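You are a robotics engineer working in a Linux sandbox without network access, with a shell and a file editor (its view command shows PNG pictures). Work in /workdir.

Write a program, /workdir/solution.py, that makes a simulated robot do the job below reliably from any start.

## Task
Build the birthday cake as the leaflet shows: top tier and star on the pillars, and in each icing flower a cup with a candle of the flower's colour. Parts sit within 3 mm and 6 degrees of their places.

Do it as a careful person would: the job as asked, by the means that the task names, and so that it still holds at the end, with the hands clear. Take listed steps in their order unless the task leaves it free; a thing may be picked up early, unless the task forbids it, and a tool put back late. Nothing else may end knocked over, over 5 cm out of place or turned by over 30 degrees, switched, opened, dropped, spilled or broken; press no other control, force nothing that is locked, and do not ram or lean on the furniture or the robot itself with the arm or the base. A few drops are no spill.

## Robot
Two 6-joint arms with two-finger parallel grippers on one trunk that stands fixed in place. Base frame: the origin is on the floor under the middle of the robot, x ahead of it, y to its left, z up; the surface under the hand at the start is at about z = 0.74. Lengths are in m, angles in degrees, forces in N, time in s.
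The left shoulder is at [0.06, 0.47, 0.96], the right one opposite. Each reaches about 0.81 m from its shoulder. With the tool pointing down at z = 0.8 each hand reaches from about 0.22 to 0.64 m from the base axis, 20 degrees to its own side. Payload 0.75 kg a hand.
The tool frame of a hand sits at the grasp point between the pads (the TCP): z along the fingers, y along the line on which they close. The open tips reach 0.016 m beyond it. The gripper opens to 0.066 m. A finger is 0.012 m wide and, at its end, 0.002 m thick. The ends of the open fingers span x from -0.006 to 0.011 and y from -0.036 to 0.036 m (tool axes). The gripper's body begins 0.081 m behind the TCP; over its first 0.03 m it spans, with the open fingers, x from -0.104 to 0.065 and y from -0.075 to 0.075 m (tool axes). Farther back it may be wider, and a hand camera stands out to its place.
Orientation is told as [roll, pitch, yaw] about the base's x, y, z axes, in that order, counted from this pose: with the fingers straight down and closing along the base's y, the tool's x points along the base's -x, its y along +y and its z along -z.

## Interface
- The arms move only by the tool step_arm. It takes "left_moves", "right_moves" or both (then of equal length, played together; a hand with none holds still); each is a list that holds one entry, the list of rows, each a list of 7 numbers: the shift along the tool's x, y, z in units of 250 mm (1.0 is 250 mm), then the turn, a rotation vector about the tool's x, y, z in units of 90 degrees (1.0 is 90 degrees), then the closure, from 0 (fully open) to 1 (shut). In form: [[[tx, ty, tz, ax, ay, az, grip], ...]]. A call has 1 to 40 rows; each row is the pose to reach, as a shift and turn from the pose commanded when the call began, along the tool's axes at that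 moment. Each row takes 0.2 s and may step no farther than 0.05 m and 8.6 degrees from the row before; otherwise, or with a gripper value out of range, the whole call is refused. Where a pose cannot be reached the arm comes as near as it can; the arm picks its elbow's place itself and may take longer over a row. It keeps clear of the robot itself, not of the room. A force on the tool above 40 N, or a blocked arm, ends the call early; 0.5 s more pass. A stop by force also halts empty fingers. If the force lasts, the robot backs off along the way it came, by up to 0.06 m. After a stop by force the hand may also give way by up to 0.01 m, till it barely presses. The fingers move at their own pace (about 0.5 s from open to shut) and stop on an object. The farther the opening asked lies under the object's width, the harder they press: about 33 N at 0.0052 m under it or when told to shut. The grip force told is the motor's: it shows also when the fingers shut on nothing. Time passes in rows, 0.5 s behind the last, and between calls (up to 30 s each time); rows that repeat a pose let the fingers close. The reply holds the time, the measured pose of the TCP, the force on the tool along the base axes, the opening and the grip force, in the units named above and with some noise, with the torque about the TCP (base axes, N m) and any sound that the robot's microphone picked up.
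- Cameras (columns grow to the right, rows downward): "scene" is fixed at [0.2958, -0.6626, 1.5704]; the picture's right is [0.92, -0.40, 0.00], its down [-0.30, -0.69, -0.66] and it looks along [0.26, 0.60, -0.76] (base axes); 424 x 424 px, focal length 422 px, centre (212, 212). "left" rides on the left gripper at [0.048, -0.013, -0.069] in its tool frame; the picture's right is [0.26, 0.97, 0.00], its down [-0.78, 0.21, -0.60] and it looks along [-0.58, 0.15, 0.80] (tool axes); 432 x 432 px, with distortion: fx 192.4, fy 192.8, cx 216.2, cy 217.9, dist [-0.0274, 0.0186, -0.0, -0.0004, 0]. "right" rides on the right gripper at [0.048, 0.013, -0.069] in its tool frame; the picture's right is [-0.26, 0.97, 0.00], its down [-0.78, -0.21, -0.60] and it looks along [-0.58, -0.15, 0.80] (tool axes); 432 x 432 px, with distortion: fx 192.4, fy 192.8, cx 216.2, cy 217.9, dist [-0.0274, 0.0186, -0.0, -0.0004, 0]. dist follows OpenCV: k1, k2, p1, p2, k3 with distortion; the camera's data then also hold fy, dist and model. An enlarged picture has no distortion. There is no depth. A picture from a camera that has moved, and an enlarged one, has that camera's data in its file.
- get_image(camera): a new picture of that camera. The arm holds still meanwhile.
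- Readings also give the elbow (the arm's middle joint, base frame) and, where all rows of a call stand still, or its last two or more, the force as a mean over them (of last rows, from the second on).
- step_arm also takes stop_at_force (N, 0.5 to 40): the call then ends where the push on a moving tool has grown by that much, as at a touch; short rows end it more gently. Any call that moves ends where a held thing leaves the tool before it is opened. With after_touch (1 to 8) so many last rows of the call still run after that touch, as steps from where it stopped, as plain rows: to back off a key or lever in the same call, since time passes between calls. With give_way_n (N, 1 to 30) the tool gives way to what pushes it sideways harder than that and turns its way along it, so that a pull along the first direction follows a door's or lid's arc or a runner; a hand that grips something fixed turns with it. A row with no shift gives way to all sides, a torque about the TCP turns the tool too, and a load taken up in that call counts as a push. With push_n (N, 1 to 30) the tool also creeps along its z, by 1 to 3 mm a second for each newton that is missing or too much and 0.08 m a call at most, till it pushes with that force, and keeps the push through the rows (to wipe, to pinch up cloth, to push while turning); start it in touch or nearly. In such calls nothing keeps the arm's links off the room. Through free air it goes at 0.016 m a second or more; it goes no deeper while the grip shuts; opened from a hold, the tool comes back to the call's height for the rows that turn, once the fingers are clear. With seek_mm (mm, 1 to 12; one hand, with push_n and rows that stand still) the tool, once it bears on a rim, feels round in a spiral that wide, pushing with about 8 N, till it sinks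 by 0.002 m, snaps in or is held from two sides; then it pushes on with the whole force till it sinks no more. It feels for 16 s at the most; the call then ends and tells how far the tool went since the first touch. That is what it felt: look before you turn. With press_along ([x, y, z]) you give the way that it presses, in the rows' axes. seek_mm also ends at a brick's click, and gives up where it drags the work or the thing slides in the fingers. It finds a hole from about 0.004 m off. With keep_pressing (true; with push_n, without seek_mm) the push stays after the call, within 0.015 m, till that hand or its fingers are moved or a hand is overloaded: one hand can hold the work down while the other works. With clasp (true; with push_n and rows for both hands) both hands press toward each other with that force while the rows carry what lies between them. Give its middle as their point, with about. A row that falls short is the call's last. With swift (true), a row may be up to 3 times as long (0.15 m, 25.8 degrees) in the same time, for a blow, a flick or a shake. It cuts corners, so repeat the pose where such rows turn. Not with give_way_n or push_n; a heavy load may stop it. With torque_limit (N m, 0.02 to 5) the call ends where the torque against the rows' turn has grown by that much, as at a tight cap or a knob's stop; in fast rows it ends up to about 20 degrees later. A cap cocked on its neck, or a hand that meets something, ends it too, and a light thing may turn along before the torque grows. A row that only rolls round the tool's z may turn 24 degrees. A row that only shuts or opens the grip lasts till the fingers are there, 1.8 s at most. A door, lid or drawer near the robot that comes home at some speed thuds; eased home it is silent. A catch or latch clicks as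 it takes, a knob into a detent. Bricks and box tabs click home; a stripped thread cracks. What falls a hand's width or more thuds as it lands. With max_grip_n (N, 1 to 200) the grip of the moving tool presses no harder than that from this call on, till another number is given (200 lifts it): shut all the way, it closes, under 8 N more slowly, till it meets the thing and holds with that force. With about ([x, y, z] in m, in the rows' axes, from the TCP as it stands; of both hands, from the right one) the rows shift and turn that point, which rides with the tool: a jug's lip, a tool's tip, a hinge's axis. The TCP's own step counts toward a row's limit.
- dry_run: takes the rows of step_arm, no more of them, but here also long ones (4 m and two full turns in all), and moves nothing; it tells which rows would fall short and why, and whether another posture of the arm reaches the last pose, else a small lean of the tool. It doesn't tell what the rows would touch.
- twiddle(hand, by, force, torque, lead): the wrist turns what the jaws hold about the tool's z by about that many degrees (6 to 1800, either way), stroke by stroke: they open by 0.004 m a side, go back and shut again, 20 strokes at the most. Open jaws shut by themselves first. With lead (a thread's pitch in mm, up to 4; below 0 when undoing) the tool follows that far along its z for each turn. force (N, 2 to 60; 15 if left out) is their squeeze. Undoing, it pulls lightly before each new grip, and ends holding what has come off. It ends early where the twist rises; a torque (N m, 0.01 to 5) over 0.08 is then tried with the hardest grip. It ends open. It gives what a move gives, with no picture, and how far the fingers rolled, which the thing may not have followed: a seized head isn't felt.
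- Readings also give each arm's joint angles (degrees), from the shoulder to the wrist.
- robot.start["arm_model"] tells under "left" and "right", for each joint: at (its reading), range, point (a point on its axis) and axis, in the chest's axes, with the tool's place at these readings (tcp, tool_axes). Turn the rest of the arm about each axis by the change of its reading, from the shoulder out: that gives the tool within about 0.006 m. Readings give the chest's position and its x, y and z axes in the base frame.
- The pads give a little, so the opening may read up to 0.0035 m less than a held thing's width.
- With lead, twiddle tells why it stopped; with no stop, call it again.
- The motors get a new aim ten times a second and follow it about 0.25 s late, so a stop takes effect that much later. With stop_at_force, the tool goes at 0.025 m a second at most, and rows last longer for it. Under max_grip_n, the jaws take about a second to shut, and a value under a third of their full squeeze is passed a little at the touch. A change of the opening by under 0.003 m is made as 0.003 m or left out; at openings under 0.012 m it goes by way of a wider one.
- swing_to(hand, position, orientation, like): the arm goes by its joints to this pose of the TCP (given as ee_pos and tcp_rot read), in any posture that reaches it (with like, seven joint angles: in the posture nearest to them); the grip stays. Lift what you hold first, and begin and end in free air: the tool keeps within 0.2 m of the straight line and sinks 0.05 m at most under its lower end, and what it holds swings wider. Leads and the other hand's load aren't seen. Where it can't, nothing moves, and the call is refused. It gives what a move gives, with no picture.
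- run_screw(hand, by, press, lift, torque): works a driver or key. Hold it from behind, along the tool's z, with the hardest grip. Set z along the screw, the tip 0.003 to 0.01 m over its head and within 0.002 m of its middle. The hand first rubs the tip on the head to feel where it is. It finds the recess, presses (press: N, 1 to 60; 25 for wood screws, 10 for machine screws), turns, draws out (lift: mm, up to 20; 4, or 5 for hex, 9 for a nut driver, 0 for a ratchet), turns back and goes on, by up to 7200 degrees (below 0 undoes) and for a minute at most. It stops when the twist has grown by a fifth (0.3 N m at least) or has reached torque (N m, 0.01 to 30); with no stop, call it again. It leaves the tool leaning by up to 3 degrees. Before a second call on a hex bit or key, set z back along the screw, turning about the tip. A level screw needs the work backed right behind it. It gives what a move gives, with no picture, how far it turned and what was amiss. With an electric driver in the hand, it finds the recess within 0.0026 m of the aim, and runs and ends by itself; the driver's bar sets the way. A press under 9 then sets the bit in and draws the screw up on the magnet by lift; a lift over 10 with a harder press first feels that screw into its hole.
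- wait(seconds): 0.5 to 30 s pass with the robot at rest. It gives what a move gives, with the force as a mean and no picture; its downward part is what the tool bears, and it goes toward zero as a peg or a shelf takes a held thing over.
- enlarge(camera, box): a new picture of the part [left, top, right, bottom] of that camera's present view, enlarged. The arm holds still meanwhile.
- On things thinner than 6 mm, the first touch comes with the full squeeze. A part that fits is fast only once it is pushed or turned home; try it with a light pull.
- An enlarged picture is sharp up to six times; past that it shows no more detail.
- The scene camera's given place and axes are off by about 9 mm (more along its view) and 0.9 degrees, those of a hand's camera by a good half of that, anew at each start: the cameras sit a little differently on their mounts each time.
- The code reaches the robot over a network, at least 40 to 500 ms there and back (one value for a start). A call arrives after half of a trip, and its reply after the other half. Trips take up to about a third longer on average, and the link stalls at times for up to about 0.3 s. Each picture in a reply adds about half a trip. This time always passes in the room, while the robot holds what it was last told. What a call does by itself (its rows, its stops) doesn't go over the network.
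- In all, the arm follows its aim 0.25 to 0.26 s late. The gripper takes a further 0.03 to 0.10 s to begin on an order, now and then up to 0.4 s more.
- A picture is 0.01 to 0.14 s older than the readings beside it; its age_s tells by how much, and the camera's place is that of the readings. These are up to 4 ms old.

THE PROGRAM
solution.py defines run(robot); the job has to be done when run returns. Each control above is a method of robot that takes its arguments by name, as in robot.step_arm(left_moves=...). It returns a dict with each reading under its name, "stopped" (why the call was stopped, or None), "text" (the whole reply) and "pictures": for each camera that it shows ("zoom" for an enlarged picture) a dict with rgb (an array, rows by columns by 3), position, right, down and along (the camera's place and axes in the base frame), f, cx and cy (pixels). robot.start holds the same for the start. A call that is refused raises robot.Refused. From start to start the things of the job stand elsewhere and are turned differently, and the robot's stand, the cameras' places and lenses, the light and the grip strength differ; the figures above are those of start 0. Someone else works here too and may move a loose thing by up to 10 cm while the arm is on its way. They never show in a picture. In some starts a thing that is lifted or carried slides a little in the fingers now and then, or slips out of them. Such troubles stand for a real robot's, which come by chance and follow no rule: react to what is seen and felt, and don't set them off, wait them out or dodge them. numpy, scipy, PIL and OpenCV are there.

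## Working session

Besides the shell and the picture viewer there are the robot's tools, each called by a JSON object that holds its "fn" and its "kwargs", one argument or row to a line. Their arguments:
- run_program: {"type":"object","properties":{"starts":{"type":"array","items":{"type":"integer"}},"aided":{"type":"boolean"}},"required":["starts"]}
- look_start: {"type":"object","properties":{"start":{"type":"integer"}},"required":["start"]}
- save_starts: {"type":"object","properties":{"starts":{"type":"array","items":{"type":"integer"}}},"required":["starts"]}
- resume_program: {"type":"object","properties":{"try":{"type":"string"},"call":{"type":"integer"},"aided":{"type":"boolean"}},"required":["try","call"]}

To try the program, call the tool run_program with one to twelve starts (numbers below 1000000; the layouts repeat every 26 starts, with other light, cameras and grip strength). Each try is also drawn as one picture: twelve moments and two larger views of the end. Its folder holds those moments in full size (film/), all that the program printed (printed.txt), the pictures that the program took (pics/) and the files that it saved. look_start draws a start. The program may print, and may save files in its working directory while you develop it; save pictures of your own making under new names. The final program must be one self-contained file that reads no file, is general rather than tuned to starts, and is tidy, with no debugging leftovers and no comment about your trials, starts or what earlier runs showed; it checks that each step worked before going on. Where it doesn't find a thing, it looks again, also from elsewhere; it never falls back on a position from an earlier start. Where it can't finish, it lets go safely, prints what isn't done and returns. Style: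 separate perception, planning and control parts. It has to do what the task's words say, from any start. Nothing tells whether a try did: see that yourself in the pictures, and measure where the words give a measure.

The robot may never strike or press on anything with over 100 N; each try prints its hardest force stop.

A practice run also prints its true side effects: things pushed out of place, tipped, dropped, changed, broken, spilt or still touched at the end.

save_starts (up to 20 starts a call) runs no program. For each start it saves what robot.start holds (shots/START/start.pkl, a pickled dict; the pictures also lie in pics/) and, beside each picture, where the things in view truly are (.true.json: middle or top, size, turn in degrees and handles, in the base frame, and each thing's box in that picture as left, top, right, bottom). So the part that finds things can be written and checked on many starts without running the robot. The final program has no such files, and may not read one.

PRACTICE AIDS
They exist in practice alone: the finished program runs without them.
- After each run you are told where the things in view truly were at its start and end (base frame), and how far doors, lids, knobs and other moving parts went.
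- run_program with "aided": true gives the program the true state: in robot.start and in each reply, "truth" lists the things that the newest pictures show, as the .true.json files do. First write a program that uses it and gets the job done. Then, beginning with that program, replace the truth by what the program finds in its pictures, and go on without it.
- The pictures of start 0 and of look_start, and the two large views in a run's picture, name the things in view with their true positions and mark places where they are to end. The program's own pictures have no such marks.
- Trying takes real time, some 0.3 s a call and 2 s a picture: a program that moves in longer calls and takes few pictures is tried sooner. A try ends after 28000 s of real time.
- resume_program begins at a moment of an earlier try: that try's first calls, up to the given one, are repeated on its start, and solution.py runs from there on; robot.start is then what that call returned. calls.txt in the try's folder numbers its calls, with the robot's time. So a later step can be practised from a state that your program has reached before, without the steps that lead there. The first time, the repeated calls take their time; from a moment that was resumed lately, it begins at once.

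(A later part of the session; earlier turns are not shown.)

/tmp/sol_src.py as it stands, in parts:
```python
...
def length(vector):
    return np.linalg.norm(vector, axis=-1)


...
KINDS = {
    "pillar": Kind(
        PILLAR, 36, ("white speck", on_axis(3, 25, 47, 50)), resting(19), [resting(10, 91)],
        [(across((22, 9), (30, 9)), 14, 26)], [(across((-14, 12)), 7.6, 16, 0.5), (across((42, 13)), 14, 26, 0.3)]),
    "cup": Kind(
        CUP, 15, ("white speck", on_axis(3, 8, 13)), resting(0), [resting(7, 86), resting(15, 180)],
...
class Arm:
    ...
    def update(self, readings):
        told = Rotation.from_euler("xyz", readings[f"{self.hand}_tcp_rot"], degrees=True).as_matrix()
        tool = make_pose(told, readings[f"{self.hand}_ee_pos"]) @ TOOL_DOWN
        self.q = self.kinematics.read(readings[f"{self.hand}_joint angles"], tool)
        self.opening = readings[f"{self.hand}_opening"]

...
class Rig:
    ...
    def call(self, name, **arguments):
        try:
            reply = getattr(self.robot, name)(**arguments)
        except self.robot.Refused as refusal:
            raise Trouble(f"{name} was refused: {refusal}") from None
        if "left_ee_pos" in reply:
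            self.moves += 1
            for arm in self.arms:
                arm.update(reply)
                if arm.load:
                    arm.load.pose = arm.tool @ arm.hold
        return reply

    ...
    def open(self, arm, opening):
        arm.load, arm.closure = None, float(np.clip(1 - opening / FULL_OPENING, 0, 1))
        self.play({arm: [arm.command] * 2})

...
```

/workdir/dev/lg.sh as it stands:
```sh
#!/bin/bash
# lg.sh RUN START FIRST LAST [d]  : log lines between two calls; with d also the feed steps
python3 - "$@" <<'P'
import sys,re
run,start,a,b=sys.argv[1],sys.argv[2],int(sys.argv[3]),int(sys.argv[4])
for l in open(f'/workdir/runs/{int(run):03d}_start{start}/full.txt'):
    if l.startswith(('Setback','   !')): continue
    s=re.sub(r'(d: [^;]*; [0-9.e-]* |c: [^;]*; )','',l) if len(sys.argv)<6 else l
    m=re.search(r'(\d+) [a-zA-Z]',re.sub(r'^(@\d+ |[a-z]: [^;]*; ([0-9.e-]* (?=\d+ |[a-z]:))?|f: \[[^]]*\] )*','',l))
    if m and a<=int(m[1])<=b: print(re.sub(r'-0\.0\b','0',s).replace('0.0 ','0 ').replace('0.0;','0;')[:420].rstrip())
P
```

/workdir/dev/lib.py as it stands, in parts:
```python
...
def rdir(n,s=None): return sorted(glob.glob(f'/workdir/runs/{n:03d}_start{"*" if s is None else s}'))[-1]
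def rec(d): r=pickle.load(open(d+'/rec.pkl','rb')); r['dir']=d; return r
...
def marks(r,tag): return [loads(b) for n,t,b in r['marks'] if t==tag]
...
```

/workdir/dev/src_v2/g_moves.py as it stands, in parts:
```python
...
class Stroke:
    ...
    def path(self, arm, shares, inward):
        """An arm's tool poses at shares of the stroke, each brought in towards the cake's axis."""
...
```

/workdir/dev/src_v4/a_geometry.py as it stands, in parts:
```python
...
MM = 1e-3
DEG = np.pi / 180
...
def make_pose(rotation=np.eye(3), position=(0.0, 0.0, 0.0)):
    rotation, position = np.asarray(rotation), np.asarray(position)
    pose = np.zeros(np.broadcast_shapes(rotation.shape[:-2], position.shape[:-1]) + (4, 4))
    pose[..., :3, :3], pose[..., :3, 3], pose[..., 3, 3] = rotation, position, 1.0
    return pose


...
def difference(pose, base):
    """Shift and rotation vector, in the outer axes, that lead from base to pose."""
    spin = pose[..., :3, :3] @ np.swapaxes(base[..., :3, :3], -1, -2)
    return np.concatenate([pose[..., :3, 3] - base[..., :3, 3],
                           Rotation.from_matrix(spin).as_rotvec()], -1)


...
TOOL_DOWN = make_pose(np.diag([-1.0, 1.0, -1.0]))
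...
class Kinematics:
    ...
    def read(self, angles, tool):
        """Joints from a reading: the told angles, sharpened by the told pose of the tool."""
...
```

View /workdir/runs/033_start49/film.png

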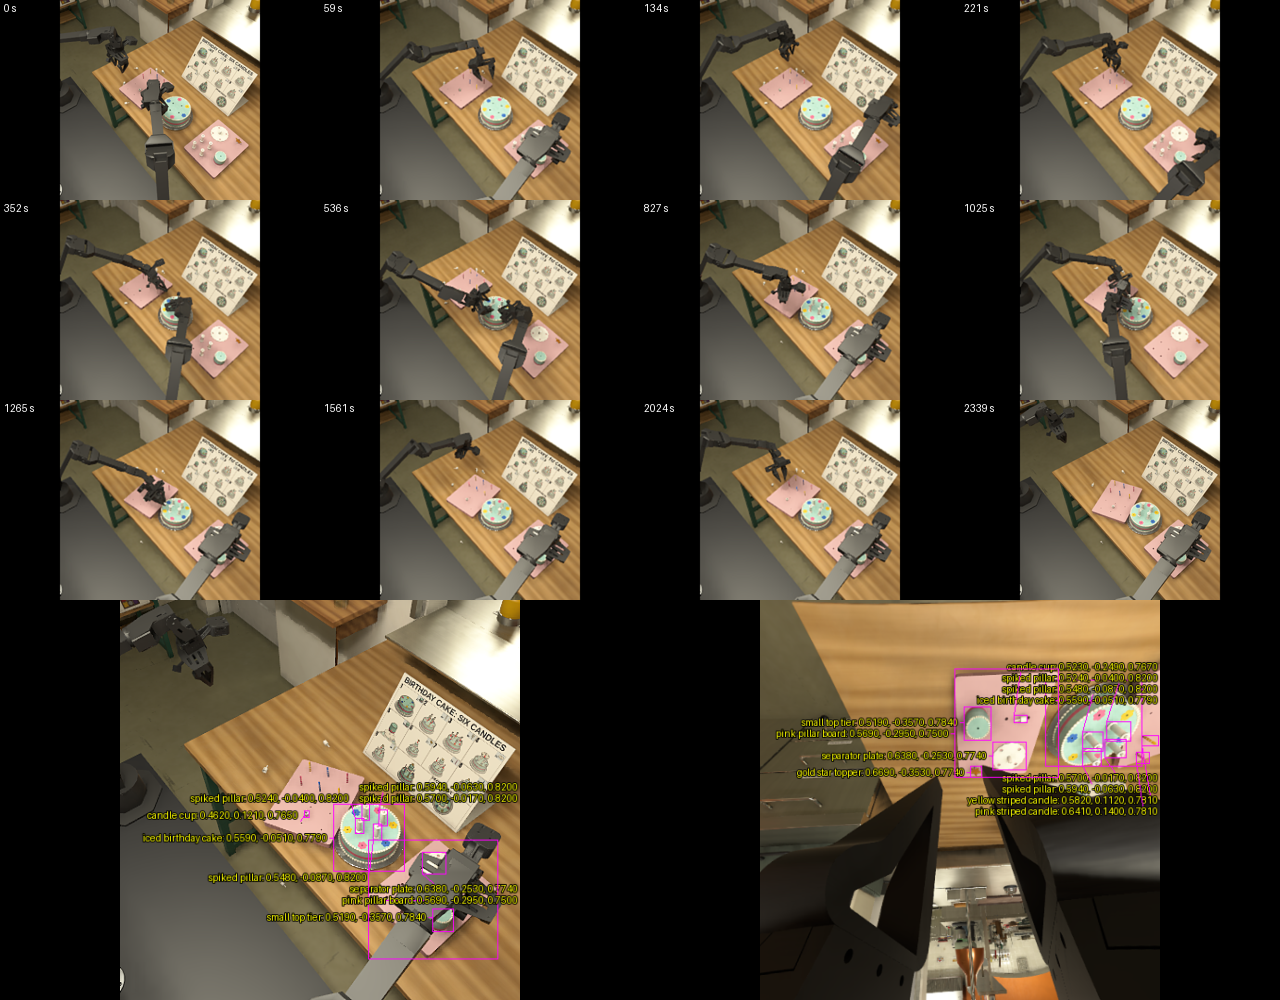

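```bash
cd /workdir/dev; python3 - <<'P'
from lib import *
r=rec(rdir(33,'49'))
def show(a,b,h='left'):
    for i in range(a,b):
        l=r['log'][i-1]; p=l.get('reply',{})
        if 'left_ee_pos' in p:
            cups=[(np.round(t['centre'],4).tolist(),t['tilt']) for t in p.get('truth',[]) if 'cup' in t['name']]
            cups=sorted(cups,key=lambda c:length(np.subtract(c[0],p[h+'_ee_pos'])))[:1]
            print(i,l['name'],p['t'],p[h+'_ee_pos'],p[h+'_tcp_rot'],p[h+'_opening'],p[h+'_gripper_force'],p[h+'_force'],cups,len(l['args'].get(h+'_moves',[[]])[0]),(p['stopped'] or '')[:20])
show(376,385); print(); show(426,434);print(); show(512,520); print(); show(538,546); print(); show(639,648)
print(r['log'][382]['reply']['text'])
P
```

```text
376 step_arm 555.5 [0.487, 0.2826, 0.7932] [1.4, 16.7, -16.8] 0.024 0.1 [-16.4, 6.5, 3.7] [([0.479, 0.281, 0.76], 0)] 2 
377 step_arm 556.5 [0.4895, 0.2813, 0.7876] [1.4, 16.6, -16.6] 0.024 0.1 [-17.6, 8.3, 3.7] [([0.479, 0.281, 0.76], 0)] 2 
378 step_arm 557.4 [0.4898, 0.2812, 0.7858] [1.4, 16.2, -16.6] 0.024 0.0 [7.7, -2.1, 3.5] [([0.479, 0.281, 0.76], 0)] 1 
379 step_arm 558.2 [0.4888, 0.2814, 0.7839] [1.4, 16.2, -16.6] 0.024 0.1 [6.4, -2.5, 3.0] [([0.479, 0.281, 0.76], 0)] 1 
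380 step_arm 559.4 [0.4861, 0.2812, 0.7784] [1.8, 16.7, -16.5] 0.0134 34.2 [-1.6, -0.1, 2.7] [([0.479, 0.28, 0.761], 1)] 2 
381 step_arm 561.5 [0.4825, 0.2817, 0.802] [1.6, 17.8, -17.1] 0.0134 32.0 [-1.2, 0.7, -17.7] [([0.478, 0.28, 0.783], 3)] 7 
382 swing_to 562.7 [0.4822, 0.2803, 0.8033] [1.0, 17.6, -17.9] 0.0118 33.9 [5.0, -2.4, -3.1] [([0.483, 0.276, 0.783], 3)] 0 
383 step_arm 564.6 [0.4873, 0.2449, 0.8132] [-3.5, 12.1, -48.5] 0.0 25.0 [10.5, -5.9, 1.3] [([0.493, 0.247, 0.76], 5)] 23 stopped in row 5 (le
384 swing_to 565.5 [0.4876, 0.2447, 0.813] [-3.5, 12.0, -48.5] 0.0 25.8 [9.0, -4.5, -1.2] [([0.492, 0.247, 0.76], 4)] 0 

426 step_arm 628.9 [0.4849, 0.2529, 0.7859] [0.0, 18.5, -24.5] 0.024 0.1 [-18.4, 9.2, 2.7] [([0.478, 0.253, 0.76], 3)] 1 
427 step_arm 629.7 [0.4859, 0.2525, 0.7846] [0.0, 18.5, -24.5] 0.024 0.0 [-18.7, 9.0, 3.6] [([0.478, 0.253, 0.76], 3)] 1 
428 step_arm 630.5 [0.4866, 0.2521, 0.7818] [0.0, 18.5, -24.5] 0.024 0.2 [-17.9, 9.5, 3.3] [([0.478, 0.253, 0.76], 3)] 1 
429 step_arm 631.7 [0.4871, 0.2525, 0.7817] [0.0, 18.6, -24.5] 0.0144 33.1 [-19.5, 9.2, 3.9] [([0.478, 0.252, 0.76], 3)] 2 
430 step_arm 634.0 [0.4788, 0.2585, 0.7867] [0.5, 22.0, -23.9] 0.0141 32.9 [14.5, -7.2, -27.0] [([0.468, 0.259, 0.765], 4)] 8 
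431 swing_to 635.3 [0.4802, 0.2582, 0.7877] [0.7, 21.6, -23.3] 0.0141 33.2 [5.8, -3.5, -5.4] [([0.469, 0.258, 0.765], 3)] 0 
432 step_arm 637.5 [0.4904, 0.2155, 0.8185] [-6.1, 13.1, -61.9] 0.0 25.9 [7.6, -4.0, -0.7] [([0.473, 0.239, 0.759], 1)] 12 stopped in row 6 (le
433 swing_to 638.5 [0.4904, 0.2156, 0.8185] [-6.1, 13.1, -61.9] 0.0 26.0 [6.6, -4.0, -0.7] [([0.473, 0.239, 0.759], 0)] 0 

512 step_arm 759.9 [0.4796, 0.2111, 0.7863] [1.2, 16.9, -31.7] 0.024 0.0 [-20.0, 12.2, 3.3] [([0.472, 0.211, 0.76], 0)] 1 
513 step_arm 760.7 [0.4793, 0.2115, 0.7843] [1.2, 17.1, -31.7] 0.024 0.2 [-16.9, 11.2, 4.2] [([0.472, 0.211, 0.76], 0)] 1 
514 step_arm 761.5 [0.4806, 0.2106, 0.7822] [1.2, 17.0, -31.6] 0.024 0.0 [-18.7, 11.6, 2.9] [([0.472, 0.211, 0.76], 0)] 1 
515 step_arm 762.8 [0.4808, 0.2106, 0.7822] [1.1, 17.0, -31.6] 0.0144 32.4 [-18.9, 11.8, 2.8] [([0.473, 0.211, 0.76], 0)] 2 
516 step_arm 765.0 [0.4739, 0.215, 0.7887] [1.1, 20.0, -31.2] 0.015 33.1 [19.4, -13.8, -28.3] [([0.465, 0.216, 0.765], 2)] 8 
517 swing_to 766.7 [0.4756, 0.214, 0.794] [1.0, 19.4, -31.2] 0.0 25.7 [1.9, -1.8, -0.1] [([0.461, 0.216, 0.762], 4)] 0 stopped (left hand):
518 step_arm 769.5 [0.4677, 0.1469, 0.9025] [-3.2, 5.7, -114.9] 0.0 25.9 [7.1, -5.4, -4.0] [([0.458, 0.216, 0.761], 2)] 11 
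519 step_arm 771.6 [0.4215, 0.1646, 0.8948] [-1.7, 5.1, -157.7] 0.0 25.6 [14.1, -13.0, -0.6] [([0.458, 0.216, 0.76], 1)] 6 

538 step_arm 803.5 [0.4669, 0.2163, 0.7883] [1.0, 16.0, -32.2] 0.024 0.1 [4.4, -2.7, 4.3] [([0.458, 0.216, 0.76], 1)] 1 
539 step_arm 804.3 [0.4665, 0.2165, 0.7856] [1.0, 16.0, -32.2] 0.024 0.0 [4.7, -2.3, 5.2] [([0.458, 0.216, 0.76], 1)] 1 
540 step_arm 805.1 [0.466, 0.2168, 0.7838] [1.0, 16.0, -32.2] 0.024 0.0 [5.2, -2.3, 4.8] [([0.458, 0.216, 0.76], 1)] 1 
541 step_arm 806.4 [0.4656, 0.2169, 0.7828] [0.8, 16.0, -32.2] 0.0144 33.1 [6.1, -4.3, 7.5] [([0.458, 0.216, 0.76], 1)] 2 
542 step_arm 808.6 [0.4592, 0.2204, 0.7937] [0.7, 18.6, -32.5] 0.0144 32.8 [13.3, -7.9, -24.2] [([0.451, 0.22, 0.771], 3)] 8 
543 swing_to 810.0 [0.4597, 0.2207, 0.7944] [0.8, 18.5, -32.4] 0.0144 33.3 [1.2, -0.2, -4.1] [([0.451, 0.22, 0.772], 3)] 0 
544 step_arm 812.4 [0.476, 0.1708, 0.8359] [-4.8, 9.0, -81.6] 0.0 25.8 [4.5, -2.9, 1.1] [([0.457, 0.194, 0.766], 3)] 11 stopped in row 7 (le
545 swing_to 813.3 [0.4759, 0.1708, 0.8358] [-4.8, 8.9, -81.6] 0.0 25.8 [8.9, -6.0, 0.0] [([0.457, 0.194, 0.765], 3)] 0 

639 step_arm 1008.4 [0.4514, 0.4162, 0.7664] [-2.2, -42.2, -145.5] 0.024 0.2 [-17.7, -0.2, 5.4] [([0.437, 0.407, 0.747], 86)] 1 
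640 step_arm 1009.2 [0.4512, 0.4156, 0.7643] [-2.4, -42.3, -145.6] 0.024 0.1 [-13.2, 0.9, 5.2] [([0.437, 0.407, 0.747], 86)] 1 
641 step_arm 1010.5 [0.4515, 0.4155, 0.7638] [-2.3, -42.3, -145.6] 0.0134 33.0 [-11.4, 0.6, 5.2] [([0.437, 0.407, 0.747], 87)] 2 
642 step_arm 1012.5 [0.4523, 0.4152, 0.7996] [-1.9, -42.0, -146.0] 0.0134 33.1 [17.9, -0.1, -8.2] [([0.438, 0.407, 0.783], 87)] 7 
643 swing_to 1013.7 [0.4525, 0.4152, 0.7998] [-1.9, -41.9, -146.0] 0.0134 33.1 [5.7, -0.2, -3.2] [([0.439, 0.407, 0.783], 87)] 0 
644 step_arm 1020.2 [0.5381, 0.0957, 0.8873] [2.9, 45.0, 91.5] 0.0134 33.0 [0.9, 0.6, -5.6] [([0.539, 0.084, 0.874], 2)] 29 
645 step_arm 1021.4 [0.5372, 0.0816, 0.8708] [3.5, 44.9, 92.0] 0.0134 32.9 [-18.0, 10.7, 1.0] [([0.537, 0.069, 0.857], 2)] 2 
646 step_arm 1025.1 [0.5383, 0.0812, 0.8708] [3.3, 44.9, 91.9] 0.0134 33.4 [-14.5, 8.8, 2.1] [([0.538, 0.069, 0.857], 2)] 0 
t: 564.6
left_ee_pos: [0.4873, 0.2449, 0.8132]
left_tcp_rot: [-3.5, 12.1, -48.5]
left_force: [10.5, -5.9, 1.3]
left_moment: [0.05, 0.34, 0.02]
left_opening: 0.0
left_gripper_force: 25.0
left_joint angles: [28.1, 44.6, 0.0, 69.6, -0.9, 78.4, -19.7]
left_elbow: [0.283, 0.351, 1.132]
right_ee_pos: [0.5264, -0.0391, 0.907]
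right_tcp_rot: [-4.2, 50.5, -85.7]
right_force: [-13.1, -6.7, -1.5]
right_moment: [0.15, -0.13, -0.19]
right_opening: 0.0262
right_gripper_force: 0.1
right_joint angles: [29.5, 51.9, 0.0, 50.5, 52.3, 67.0, 96.1]
right_elbow: [0.2971, -0.336, 1.098]
left joints allow a turn about the tool's z of: [150.0, -190.0]
chest position: [0.0, 0.0001, 0.96]
chest axes: [[1.0, 0.0, 0.0], [0.0, 1.0, 0.0], [0.0, 0.0, 1.0]]
stopped in row 5 (left hand): the held thing left the tool; the commanded pose is now the measured one
```

View /workdir/pics/o.png

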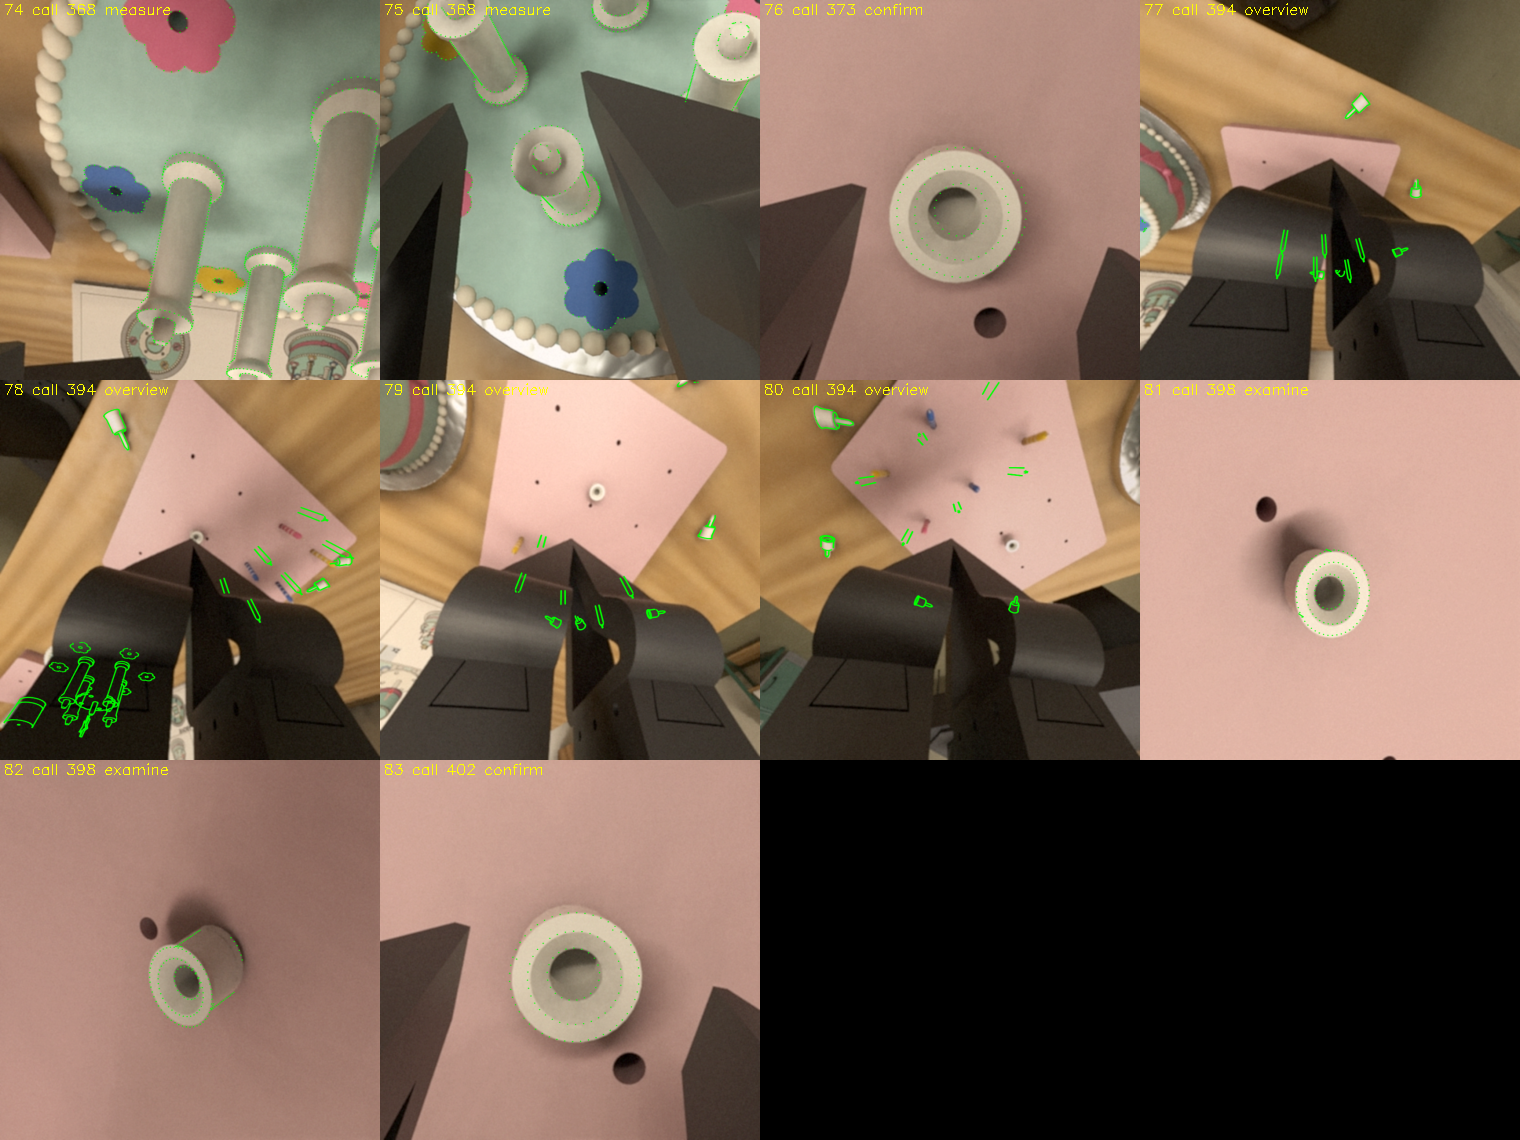

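```bash
cd /workdir/dev; cat > t55.py <<'P'
from lib import *
import re
def toolof(p,h): return make_pose(Rotation.from_euler('xyz',p[h+'_tcp_rot'],degrees=True).as_matrix(),p[h+'_ee_pos'])@TOOL_DOWN
rows=[]
for d in sorted(glob.glob('/workdir/runs/03[0-9]_*')):
    if not os.path.exists(d+'/rec.pkl'): continue
    r=rec(d); txt=open(d+'/full.txt').read()
    tr=[(int(m[1]),m[2],m[3],float(m[4])) for m in re.finditer(r'(\d+) TRANSFER (\w+) (\w+) \S+ \S+ ([0-9.]+);',txt)]
    for m in re.finditer(r'(\d+) gripped (\w+) ([^;]*); ([0-9.e-]+)',txt):
        n=int(m[1]); t=[x for x in tr if x[0]<=n][-1]; h=t[1]
        a=r['log'][n-1]; b=r['log'][n]
        if b['name']!='step_arm' or h+'_moves' not in b['args'] or b['args'][h+'_moves'][0][-1][6]<1: continue
        A,B=toolof(a['reply'],h),toolof(b['reply'],h); e=difference(B,A)
        hole=(m[2]=='cup' and 757<t[3]<763.5) or (m[2]=='pillar' and t[3]>785) or (m[2]=='candle' and t[3]>772) or (m[2]=='star' and t[3]>768)
        rows.append((os.path.basename(d),n,h,m[2],hole,e[2]/MM-KINDS[m[2]].rise/MM,length(e[:2])/MM,length(e[3:5])/DEG,b['reply'][h+'_force'][2],m[3]))
for name in KINDS:
  for hole in (True,False):
    R=[x for x in rows if x[3]==name and x[4]==hole]
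    if R:
        v=np.array([x[5:9] for x in R]); print(name,hole,len(R),'rise err',np.percentile(v[:,0],[0,10,50,90,100]).round(1),'side',np.percentile(v[:,1],[50,90,100]).round(1),'tilt',np.percentile(v[:,2],[50,90,100]).round(1),'fz',np.percentile(v[:,3],[0,10,50]).round(1))
for x in rows:
    if x[5]<-6 or x[7]>2: print(x[:5],np.round(x[5:9],1),x[9])
P
python3 t55.py; cat ../src/a_geometry.py | sed -n 120,206p
```

```text
pillar True 80 rise err [-3.7 -0.5  0.9  2.2  4.8] side [1.  2.1 3.4] tilt [0.3 0.6 0.8] fz [-10.1  -8.8  -7.9]
cup True 18 rise err [-33.9 -29.   -7.    1.4   4.9] side [ 2.5  9.7 10.4] tilt [0.7 3.3 3.4] fz [-28.3 -26.5  -9.1]
cup False 113 rise err [-5.9 -1.9  0.3  2.2  9.9] side [1.2 3.  5.7] tilt [0.3 0.6 1.2] fz [-13.  -10.   -8.5]
plate False 21 rise err [-2.1 -1.7 -0.   1.4  3.3] side [0.9 1.8 2. ] tilt [0.2 0.4 0.6] fz [-11.8  -9.5  -8.7]
tier False 19 rise err [-3.5 -1.5 -0.9  0.4  1.9] side [0.9 1.8 2.4] tilt [0.2 0.4 0.8] fz [-10.9 -10.   -9.1]
star True 17 rise err [-2.8 -1.2  0.7  2.   4.3] side [1.2 1.8 2. ] tilt [0.2 0.4 0.5] fz [-9.6 -9.3 -8.2]
candle True 99 rise err [-4.9 -2.   0.4  2.   4.7] side [0.9 1.9 3.5] tilt [0.2 0.5 1. ] fz [-11.1  -9.6  -8.2]
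candle False 11 rise err [-2.4 -1.4 -0.4  1.4  9. ] side [1.4 3.3 4.8] tilt [0.3 0.4 0.7] fz [-9.2 -9.  -8.6]
('033_start49', 380, 'left', 'cup', True) [-11.4   3.6   1.1 -17.7] -0.9 -0.7 -5.1 / 0.4 0.4 0.4
('033_start49', 410, 'left', 'cup', True) [-33.9   1.6   0.5   0.9] 2.1 0.3 -3.4 / 0.7 0.2 0.6
('033_start49', 429, 'left', 'cup', True) [-30.   10.2   3.4 -27. ] 0.8 -0.3 -0.8 / 0.2 0.0 -0.1
('033_start49', 457, 'left', 'cup', True) [-28.2   9.5   3.4 -26.1] -0.1 -0.4 -1.6 / 0.1 -0.1 0.0
('033_start49', 486, 'left', 'cup', True) [-28.6  10.4   3.3 -26.3] -2.0 0.0 -4.8 / 0.5 0.5 0.6
('033_start49', 515, 'left', 'cup', True) [-28.5   8.2   3.  -28.3] 0.3 -0.1 -0.2 / 0.4 0.4 0.3
('033_start49', 541, 'left', 'cup', True) [-24.1   7.3   2.6 -24.2] -0.7 0.3 -0.4 / -0.5 -0.8 0.0
('033_start49', 900, 'left', 'cup', True) [-13.5   4.    1.6 -17. ] -1.4 1.0 -3.2 / 0.6 0.5 0.3
('033_start49', 1230, 'left', 'cup', True) [-17.7   4.8   1.9 -21.7] -0.9 -0.2 -0.9 / 0.1 0.6 -0.8
def tool_attitude(heading, tilt, spin=0.0):
    """The tool pointing down, tilted towards a heading, then spun about its own axis."""
    return turn(Z, heading) @ turn(Y, -np.asarray(tilt)) @ TOOL_DOWN @ turn(Z, spin)


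class Kinematics:
    """One arm: its nominal chain, and the errors by which the true arm differs from it."""

    UPPER_ARM = np.array([0.05955, 0.0, 0.3])
    FOREARM, WRIST_TO_TCP = 0.3, 0.1998
    LOW = np.array([-170, -95, 20, -150, 12, -170]) * DEG
    HIGH = np.array([170, 69, 170, 150, 122, 170]) * DEG
    # Expected size of the errors: joint offsets, pose of the arm's base, pose of the camera.
    SPREAD = np.r_[[2 * DEG] * 6, [3 * MM] * 3, [0.4 * DEG] * 3, [3.5 * MM] * 3, [0.5 * DEG] * 3]

    def __init__(self, hand):
        side = 1 if hand == "left" else -1
        self.signs = np.array([-side, 1, 1, -side, 1, -side])
        self.shoulder = np.array([0.06, 0.47 * side, 0.96])
        axes = [[0.2555 * side, -0.7756, -0.5773], [0.9668, 0.2048 * side, 0.1527 * side],
                [0.0, -0.5971, 0.8021]]
        self.mount = make_pose(Rotation.from_matrix(axes).as_matrix(),
                               [0.0478, -0.0127 * side, -0.0694])
        self.errors = np.zeros(18)

    def links(self, q):
        """Nominal elbow point, wrist point and tool pose at joint readings q."""
        q = np.moveaxis(np.asarray(q), -1, 0)
        elbow = shift(self.shoulder) @ turn(Z, q[0]) @ turn(Y, q[1]) @ shift(self.UPPER_ARM)
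        wrist = elbow @ turn(Y, q[2]) @ shift(self.FOREARM * Z)
        tool = wrist @ turn(Z, q[3]) @ turn(Y, q[4]) @ turn(Z, q[5]) @ shift(self.WRIST_TO_TCP * Z)
        return elbow[..., :3, 3], wrist[..., :3, 3], tool

    def nominal(self, q):
        return self.links(q)[2]

    def nominal_joints(self, tool):
        """Joint readings for nominal tool poses; NaN beyond the arm's length."""
        wrist = apply(tool, -self.WRIST_TO_TCP * Z) - self.shoulder
        upper, offset = length(self.UPPER_ARM), np.arctan2(self.UPPER_ARM[0], self.UPPER_ARM[2])
        cosine = (length(wrist) ** 2 - upper ** 2 - self.FOREARM ** 2) / (2 * upper * self.FOREARM)
        bend = np.arccos(np.where(np.abs(cosine) <= 1, cosine, np.nan))
        pitch = (np.arctan2(length(wrist[..., :2]), wrist[..., 2])
                 - np.arctan2(self.FOREARM * np.sin(bend), upper + self.FOREARM * np.cos(bend)))
        rest = turn(Y, -pitch - bend) @ turn(Z, -bearing(wrist)) @ tool
        return np.stack([bearing(wrist), pitch - offset, bend + offset, bearing(rest[..., :3, 2]),
                         lean_of(rest), np.arctan2(rest[..., 2, 1], -rest[..., 2, 0])], -1)

    def base(self):
        return shift(self.shoulder) @ twist(self.errors[6:12]) @ shift(-self.shoulder)

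    def tool(self, q):
        """True tool pose at joint readings q."""
        return self.base() @ self.nominal(q + self.errors[:6])

    def eye(self):
        """True pose of the camera in the tool frame."""
        return self.mount @ twist(self.errors[12:])

    def joints(self, tool):
        """Joint readings that give true tool poses; NaN outside the working ranges."""
        q = self.nominal_joints(inverse(self.base()) @ tool) - self.errors[:6]
        return np.where(self.allows(q)[..., None], q, np.nan)

    def allows(self, q):
        housing_at_forearm = (q[..., 4] > 98 * DEG) & (np.abs(q[..., 5]) > 105 * DEG)
        return ((q >= self.LOW) & (q <= self.HIGH)).all(-1) & ~housing_at_forearm

    def friction(self, q):
        """Lower and upper edge of the band in which each joint rests beside its aim."""
        elbow, wrist, tool = self.links(q)
        outward, forearm = apply(turn(Z, q[..., 0]), X), unit(wrist - elbow)
        weight = ((7.4 * (elbow - self.shoulder) + 12.3 * (wrist - self.shoulder)) * outward).sum(-1)
        per_weight = np.multiply.outer(weight, [0, 1, 0, 0, 0, 0])
        roll = np.multiply.outer(np.cross(forearm, tool[..., :3, 2])[..., 2], [0, 0, 0, -0.4, 0, 0])
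        middle = np.array([0, 0.17, 0.28, 0, 0.03, 0]) + 0.17 * per_weight + roll
        half = np.array([0.13, 0.25, 0.45, 0.17, 0.25, 0.2]) + 0.12 * per_weight
        return np.stack([middle - half, middle + half]) * DEG

    def read(self, angles, tool):
        """Joints from a reading: the told angles, sharpened by the told pose of the tool."""
        q = np.radians(np.array(angles)[[0, 1, 3, 4, 5, 6]]) * self.signs
        around = self.nominal(q + np.vstack([np.zeros(6), np.eye(6) * 1e-5]))
        scale = np.repeat([1 / 0.08e-3, 1 / 0.6e-3], 3)
        system = np.vstack([(difference(around[1:], around[0]) / 1e-5 * scale).T, np.eye(6) / 0.6e-3])
        wanted = np.r_[difference(tool, around[0]) * scale, np.zeros(6)]
        return q + np.linalg.lstsq(system, wanted, rcond=None)[0]
```

```bash
cd /workdir/dev; python3 - <<'P'
from lib import *
r=rec(rdir(33,'49'))
def show(a,b,h='left'):
    for i in range(a,b):
        l=r['log'][i-1]; p=l.get('reply',{})
        if 'left_ee_pos' in p:
            cups=[(np.round(t['centre'],4).tolist(),t['tilt'],t['yaw']) for t in p.get('truth',[]) if 'cup' in t['name']]
            cups=sorted(cups,key=lambda c:length(np.subtract(c[0],p[h+'_ee_pos'])))[:1]
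            B=[(np.round(t['centre'],4).tolist(),t['tilt'],t['yaw']) for t in p.get('truth',[]) if 'candle board' in t['name']]
            m=l['args'].get(h+'_moves',[[[0]*7]])[0][-1]
            print(i,p[h+'_joint angles'],np.round(np.array(m[:3])*250,1),p[h+'_force'],cups,B)
show(374,385); print(); show(403,413);print(); show(423,434)
P
sed -i 's/^for x in rows:/for x in rows:\n    if x[3]=="cup" and x[4] and "49" not in x[0]: print(x[:5],np.round(x[5:9],1),x[9])\nfor x in []:/' t55.py; python3 t55.py | tail -9
```

```text
374 [23.6, 44.5, 0.0, 71.2, 0.6, 80.9, 6.1] [-0.8 -0.6  9.8] [1.2, -1.3, 5.4] [([0.479, 0.281, 0.76], 0, -95.0)] []
375 [23.5, 45.0, 0.0, 71.6, 0.6, 79.3, 6.2] [-2.4  1.1  7.1] [4.2, -1.4, 4.5] [([0.479, 0.281, 0.76], 0, -95.0)] []
376 [23.5, 46.4, 0.0, 71.3, 0.6, 79.1, 6.2] [-6.1  0.   5.4] [-16.4, 6.5, 3.7] [([0.479, 0.281, 0.76], 0, -95.0)] []
377 [23.5, 47.4, 0.0, 70.5, 0.6, 78.8, 6.4] [-2.6 -2.8  4.7] [-17.6, 8.3, 3.7] [([0.479, 0.281, 0.76], 0, -95.0)] []
378 [23.5, 47.4, 0.0, 70.8, 0.6, 78.1, 6.4] [2.5 0.  3.6] [7.7, -2.1, 3.5] [([0.479, 0.281, 0.76], 0, -95.0)] []
379 [23.5, 47.4, 0.0, 71.2, 0.6, 77.7, 6.4] [ 0.5 -0.2  2.6] [6.4, -2.5, 3.0] [([0.479, 0.281, 0.76], 0, -95.0)] []
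380 [23.7, 47.9, 0.0, 71.5, 0.4, 77.4, 6.8] [0. 0. 0.] [-1.6, -0.1, 2.7] [([0.479, 0.28, 0.761], 1, -95.0)] []
381 [23.8, 45.6, 0.0, 71.2, 0.5, 81.1, 6.3] [  7.3   0.6 -52.4] [-1.2, 0.7, -17.7] [([0.478, 0.28, 0.783], 3, -136.0)] []
382 [23.9, 45.4, 0.0, 71.3, 0.8, 81.0, 5.5] [0 0 0] [5.0, -2.4, -3.1] [([0.483, 0.276, 0.783], 3, -134.0)] []
383 [28.1, 44.6, 0.0, 69.6, -0.9, 78.4, -19.7] [  -7.5 -230.6 -117.4] [10.5, -5.9, 1.3] [([0.493, 0.247, 0.76], 5, -126.0)] []
384 [28.2, 44.6, 0.0, 69.6, -0.9, 78.2, -19.7] [0 0 0] [9.0, -4.5, -1.2] [([0.492, 0.247, 0.76], 4, -126.0)] []

403 [25.3, 54.9, 0.0, 52.0, 3.6, 94.1, 5.0] [-1.5  1.1 11.3] [5.4, -2.9, 4.2] [([0.492, 0.246, 0.76], 5, -127.0)] []
404 [25.2, 55.6, 0.0, 52.3, 3.4, 93.1, 5.4] [-2.6  1.4  6.7] [-8.3, 3.3, 3.4] [([0.492, 0.246, 0.76], 5, -127.0)] []
405 [25.2, 56.6, 0.0, 52.4, 3.3, 92.3, 5.8] [-3.6 -2.4 10.1] [3.0, -0.7, 3.9] [([0.492, 0.246, 0.76], 5, -127.0)] []
406 [25.3, 57.4, 0.0, 51.6, 3.3, 92.5, 5.9] [-3.  -0.8 -0.9] [-22.7, 11.5, 2.3] [([0.492, 0.246, 0.76], 5, -127.0)] []
407 [25.3, 57.9, 0.0, 51.2, 3.3, 92.6, 5.9] [-1.6 -0.2  2.1] [-23.1, 11.4, 3.5] [([0.492, 0.246, 0.76], 5, -127.0)] []
408 [25.3, 58.2, 0.0, 50.9, 3.3, 92.6, 5.9] [-1.3  1.3  1.6] [-22.3, 10.8, 4.5] [([0.492, 0.246, 0.76], 5, -127.0)] []
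409 [25.3, 58.4, 0.0, 50.8, 3.3, 92.6, 5.9] [-0.7  1.2  0.9] [-22.3, 10.1, 3.5] [([0.492, 0.246, 0.76], 5, -127.0)] []
410 [25.3, 58.6, 0.0, 50.8, 3.2, 91.9, 5.9] [0. 0. 0.] [-2.7, 1.6, 3.1] [([0.49, 0.249, 0.759], 2, -122.0)] []
411 [25.2, 58.7, 0.0, 50.7, 3.1, 92.5, 6.0] [ 15.2  -1.7 -52.6] [-6.7, 2.6, 0.9] [([0.478, 0.253, 0.76], 3, -120.0)] []
412 [25.2, 58.7, 0.0, 50.7, 3.1, 92.5, 6.0] [0 0 0] [1.4, -1.6, -2.5] [([0.478, 0.253, 0.76], 3, -125.0)] []

423 [26.6, 48.4, 0.0, 64.0, 1.0, 86.1, 2.2] [-1.7 -0.3 27.7] [3.9, -2.1, 4.9] [([0.478, 0.253, 0.76], 3, -125.0)] []
424 [26.6, 49.2, 0.0, 64.0, 0.7, 85.2, 2.1] [-4.5  0.5  4.3] [-5.2, 2.9, 4.6] [([0.478, 0.253, 0.76], 3, -125.0)] []
425 [26.7, 49.8, 0.0, 65.0, 0.7, 83.1, 2.0] [-1.3 -1.9 12.7] [5.8, -1.5, 4.7] [([0.478, 0.253, 0.76], 3, -125.0)] []
426 [26.8, 50.6, 0.0, 64.8, 0.7, 83.1, 2.0] [-3.4  0.1  1.9] [-18.4, 9.2, 2.7] [([0.478, 0.253, 0.76], 3, -125.0)] []
427 [26.8, 50.9, 0.0, 64.5, 0.7, 83.1, 2.0] [-1.6  1.7  1.8] [-18.7, 9.0, 3.6] [([0.478, 0.253, 0.76], 3, -125.0)] []
428 [26.8, 51.5, 0.0, 64.0, 0.7, 83.1, 2.0] [-1.2  0.3  1.8] [-17.9, 9.5, 3.3] [([0.478, 0.253, 0.76], 3, -125.0)] []
429 [26.7, 51.6, 0.0, 63.8, 0.7, 83.2, 1.9] [0. 0. 0.] [-19.5, 9.2, 3.9] [([0.478, 0.252, 0.76], 3, -125.0)] []
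430 [26.6, 51.7, 0.0, 63.4, 0.5, 86.9, 2.5] [ 12.5  -0.4 -55.5] [14.5, -7.2, -27.0] [([0.468, 0.259, 0.765], 4, -126.0)] []
431 [26.5, 51.6, 0.0, 63.3, 0.5, 86.8, 2.9] [0 0 0] [5.8, -3.5, -5.4] [([0.469, 0.258, 0.765], 3, -129.0)] []
432 [31.1, 49.3, 0.0, 59.8, -1.4, 85.3, -29.8] [ -20.5  -89.6 -105.1] [7.6, -4.0, -0.7] [([0.473, 0.239, 0.759], 1, -133.0)] []
433 [31.1, 49.3, 0.0, 59.8, -1.4, 85.3, -29.8] [0 0 0] [6.6, -4.0, -0.7] [([0.473, 0.239, 0.759], 0, -114.0)] []
('030_start41', 380, 'left', 'cup', True) [ 0.5  1.2  0.2 -8.8] 0.8 -0.9 0.1 / 0.1 0.3 0.3
('030_start41', 420, 'left', 'cup', True) [ 1.2  0.8  0.2 -7.2] 0.9 -1.4 0.5 / -0.3 -0.3 0.8
('030_start42', 406, 'left', 'cup', True) [ 0.7  0.7  0.2 -8.5] -0.3 -0.2 0.3 / -0.6 -0.2 0.1
('030_start43', 365, 'left', 'cup', True) [ 4.9  2.9  0.9 -7. ] 0.9 -0.0 -0.2 / -0.5 -0.3 0.0
('030_start43', 439, 'right', 'cup', True) [-2.7  2.1  0.5 -9.2] -0.1 -1.4 0.2 / 0.4 -0.3 -0.0
('033_start50', 372, 'left', 'cup', True) [ 1.4  1.7  0.2 -8.7] -0.0 -1.0 -0.9 / -0.6 -0.4 0.3
('033_start51', 372, 'left', 'cup', True) [ 0.6  0.7  0.2 -8.7] -0.6 -0.4 -0.9 / -0.1 -0.1 -0.0
('033_start51', 410, 'left', 'cup', True) [ 0.6  0.5  0.1 -9.1] -0.1 -0.5 -0.3 / -0.0 0.2 0.3
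('033_start59', 369, 'left', 'cup', True) [ 1.5  1.2  0.2 -7.7] -0.3 0.4 -2.6 / -0.5 -0.5 0.1
```

```bash
cd /workdir/dev; ./lg.sh 33 49 640 1240 | grep -a -v 'cake 0\|SETBACK the cake' | cut -c1-200 | head -70; python3 - <<'P'
from lib import *
r=rec(rdir(33,'49'))
job=marks(r,'surveyed')[0]
for a in job.rig.arms: e=a.kinematics.errors; print(a.hand,np.round(e[:6]/DEG,1),np.round(e[6:9]/MM,1),np.round(e[9:12]/DEG,1),np.round(e[12:15]/MM,1),np.round(e[15:]/DEG,1))
last=None
for i,l in enumerate(r['log']):
    for t in l.get('reply',{}).get('truth',[]) or []:
        if 'board' in t['name'] and 'pillar' not in t['name']:
            k=(np.round(t['centre'],3).tolist(),round(t['yaw']),t['tilt'])
            if k!=last: print(i+1,t['name'],k); last=k
P
```

```text
641 gripped cup 0.4 -0.2 -0.1 / 0.1 -0.4 0; 0.0134
648 measure [0.85/222] 0 0 0 / 0 -0.2 0.1; [0.34/166] 1.6 1.3 -0.1 / 0 0 -0.3;
@658 658 TRANSFER left cup 391.3 408.3 1121.5; cup 484.3 33.6 821.9; 0.39 0
663 measure [0.83/220] 0 0 0 / 0.4 0.1 -0.1; [0.16/149] -0.6 0.3 0.1 / 0 0 -0.1;
@672 672 TRANSFER left cup 391.7 407.3 1123.5; cup 482.2 -32.1 821.9; 0.46 0
679 measure [0.77/203] 0 0 -0.1 / 0.3 0.1 0.1; [0.28/195] 0.7 -1.1 0.3 / 0 0 0.2;
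@690 690 TRANSFER left cup 390.6 405.9 1121.8; cup 484.4 32.7 822.2; 0.59 0
696 measure [0.82/182] 0 0 0 / -0.2 0 0.2; [0.24/143] 0.1 0.6 0.1 / 0 0 -0.8;
@706 706 TRANSFER left cup 391.7 406.8 1123.0; LAY 496.9 231.3 767.5; 0.16 0
718 laid 0.6 -0.4 1.4 / 0.8 -1.1 -0.4;
721 confirm [0.92/131] 0.5 0.1 3.0 / -1.0 0.2 -1.7;
@721 721 TRANSFER left cup 498.4 231.5 770.5; cup 543.2 65.1 822.3; 0.28 0
725 confirm [0.92/127] 0.4 -0.3 0.2 / 0.1 -0.1 0.1;
732 gripped cup 0.7 -0.8 0.1 / 0.3 -0.1 -0.1; 0.0134
739 measure [0.81/214] 0 0 -0.1 / 0.1 -0.1 0.1; [0.23/160] 0.7 -0.4 0.5 / 0 0 0.1;
@749 749 TRANSFER left cup 390.7 408.7 1122.4; cup 543.7 64.8 822.9; 0.36 0
755 measure [0.81/214] 0 0 0 / 0.1 -0.1 0.1; [0.19/114] -1.0 0.3 0 / 0 0 0.3;
@765 765 TRANSFER left cup 391.1 408.1 1121.9; cup 484.4 33.6 822.9; 0.62 0
771 measure [0.80/221] 0 0 0 / 0.2 -0.2 0.2; [0.25/161] -0.4 -1.6 0 / 0 0 -0.1;
@780 780 TRANSFER left cup 391.8 409.2 1121.6; cup 482.2 -33.8 823.0; 0.62 0
787 measure [0.84/200] 0 0 -0.1 / 0 0 0.1; [0.22/184] 0.2 0.7 0.4 / 0 0 -0.3;
@799 799 TRANSFER left cup 391.6 406.6 1122.1; LAY 541.7 234.6 767.5; 0.16 0
810 laid 0.8 0.3 1.3 / 0.1 -0.6 0;
813 confirm [0.56/126] 0.5 1.5 -0.7 / 0.8 -0.4 3.1;
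@813 813 TRANSFER left cup 543.2 236.6 766.8; cup 542.7 64.3 823.4; 0.41 0
817 confirm [0.60/108] 2.0 2.7 -1.7 / 0.4 -0.3 -1.7;
824 blocked cup 0.7 -0.5 4.3 / -0.4 -1.0 -0.3;
826 SETBACK a cup could not be taken
@888 888 TRANSFER left cup 464.1 190.2 762.7; cup 484.5 33.2 823.4; 0.21 0
893 confirm [0.95/107] -1.0 1.2 1.8 / 0.1 -0.2 1.2;
900 gripped cup -1.4 1.0 -3.2 / 0.6 0.5 0.3; 0.0134
903 SETBACK a cup slipped out of the fingers
@932 932 TRANSFER left cup 595.0 474.2 746.8; cup 542.7 64.3 823.4; 1.67 0
937 confirm [0.93/131] -0.7 -0.3 -0.5 / 0 0 -0.1;
946 gripped cup -0.2 -1.0 1.1 / 0.1 -0.4 -0.6; 0.0141
954 measure [0.80/264] 0 0 0 / 0 -0.1 0; [0.30/238] -0.3 0.6 -0.3 / 0 0 -0.3;
@964 964 TRANSFER left cup 376.2 411.7 1118.5; cup 481.8 -31.9 823.1; 0.61 0
970 measure [0.78/276] -0.1 0 0 / 0 -0.1 0; [0.21/257] 1.6 -0.2 0 / 0 0 0.6;
@980 980 TRANSFER left cup 377.3 409.9 1118.4; cup 485.6 33.3 823.1; 0.72 0
986 measure [0.79/258] 0 0 0 / 0.1 0 0; [0.25/230] 0.3 -0.8 0.2 / 0 0 -0.2;
@996 996 TRANSFER left cup 377.1 409.8 1119.0; cup 486.0 32.7 823.3; 0.81 0
1003 measure [0.78/250] 0 0 0.1 / 0 0 0; [0.25/198] -0.9 -0.8 -0.7 / 0 0 0.2;
@1013 1013 TRANSFER left cup 377.3 410.2 1119.8; LAY 339.9 39.7 747.0; 0.08708 0
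1022 laid 0 -0.6 -1.2 / 0.7 0.2 -0.3;
1025 confirm [0.94/154] -0.9 0.6 -0.7 / 0.6 -0.4 -2.6;
@1025 1025 TRANSFER left cup 339.2 40.1 746.3; cup 543.0 63.0 822.5; 0.42 0
1029 confirm [0.95/154] 0 0.2 2.1 / 2.5 -1.6 0.3;
1038 gripped cup -0.1 0.1 -1.9 / -0.5 -0.4 -0.1; 0.0144
1046 measure [0.76/265] 0 0 0 / 0 0 0; [0.30/253] 0.5 -0.8 0.3 / 0 0 -0.1;
@1056 1056 TRANSFER left cup 376.3 411.4 1120.8; cup 543.6 62.2 822.8; 0.80 0
1063 measure [0.71/276] 0 0 0 / -0.1 0 0; [0.25/158] -0.3 0.1 0 / 0 0 0.4;
@1072 1072 TRANSFER left cup 376.6 412.5 1121.1; cup 484.9 30.6 822.8; 0.90 0
1080 measure [0.75/233] -0.1 0.1 0 / -0.1 -0.2 0; [0.25/256] -0.6 -0.8 0.2 / 0 0 -1.1;
@1089 1089 TRANSFER left cup 375.8 411.2 1121.6; cup 482.3 -35.1 823.0; 0.97 0
1095 measure [0.74/270] 0 0 0 / 0 0 0; [0.24/215] -0.5 0 -0.1 / 0 0 0.6;
@1106 1106 TRANSFER left cup 375.8 410.4 1121.5; LAY 260.3 0 747.0; 0.34 0
1116 laid -0.5 -0.2 -0.4 / 0.2 -0.1 -0.2;
1119 confirm [0.54/154] -0.7 -0.3 0 / 0.1 2.0 -2.3;
1119 SETBACK a cup is no longer where it was
@1155 1155 TRANSFER left cup 370.4 260.5 745.4; cup 542.3 61.5 822.9; 1.82 0
1159 confirm [0.54/144] 0.3 -0.1 -0.6 / -0.2 -0.4 2.1;
1159 SETBACK a cup is no longer where it was
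@1218 1218 TRANSFER left cup 472.4 181.6 762.5; cup 484.2 30.3 822.9; 0.20 0
1222 confirm [0.96/107] -1.1 2.9 2.1 / 0.5 -0.1 -4.7;
1230 gripped cup -0.9 -0.2 -0.9 / 0.1 0.6 -0.8; 0.0144
1233 SETBACK a cup slipped out of the fingers
left [-0.6 -0.7 -0.4 -0.3 -1.7  1.6] [-0.   1.   1.3] [ 0.4  1.  -0. ] [ 0.3  0.7 -3.1] [-0.   0.4  0.4]
right [-0.8 -0.4  0.6  0.9 -0.1 -3.6] [ 0.  -1.   0.6] [-0.4 -0.  -0. ] [-0.2 -0.  -4.2] [ 0.5 -0.4 -0.5]
388 pink candle board ([0.543, 0.26, 0.75], -77, 0)
436 pink candle board ([0.525, 0.25, 0.75], -80, 0)
464 pink candle board ([0.519, 0.231, 0.75], -81, 0)
492 pink candle board ([0.525, 0.221, 0.75], -81, 0)
516 pink candle board ([0.518, 0.224, 0.754], -84, 2)
517 pink candle board ([0.518, 0.224, 0.75], -85, 0)
548 pink candle board ([0.516, 0.208, 0.755], -79, 3)
879 pink candle board ([0.518, 0.208, 0.755], -80, 3)
905 pink candle board ([0.53, 0.202, 0.755], -79, 3)
1237 pink candle board ([0.522, 0.153, 0.755], -64, 3)
```

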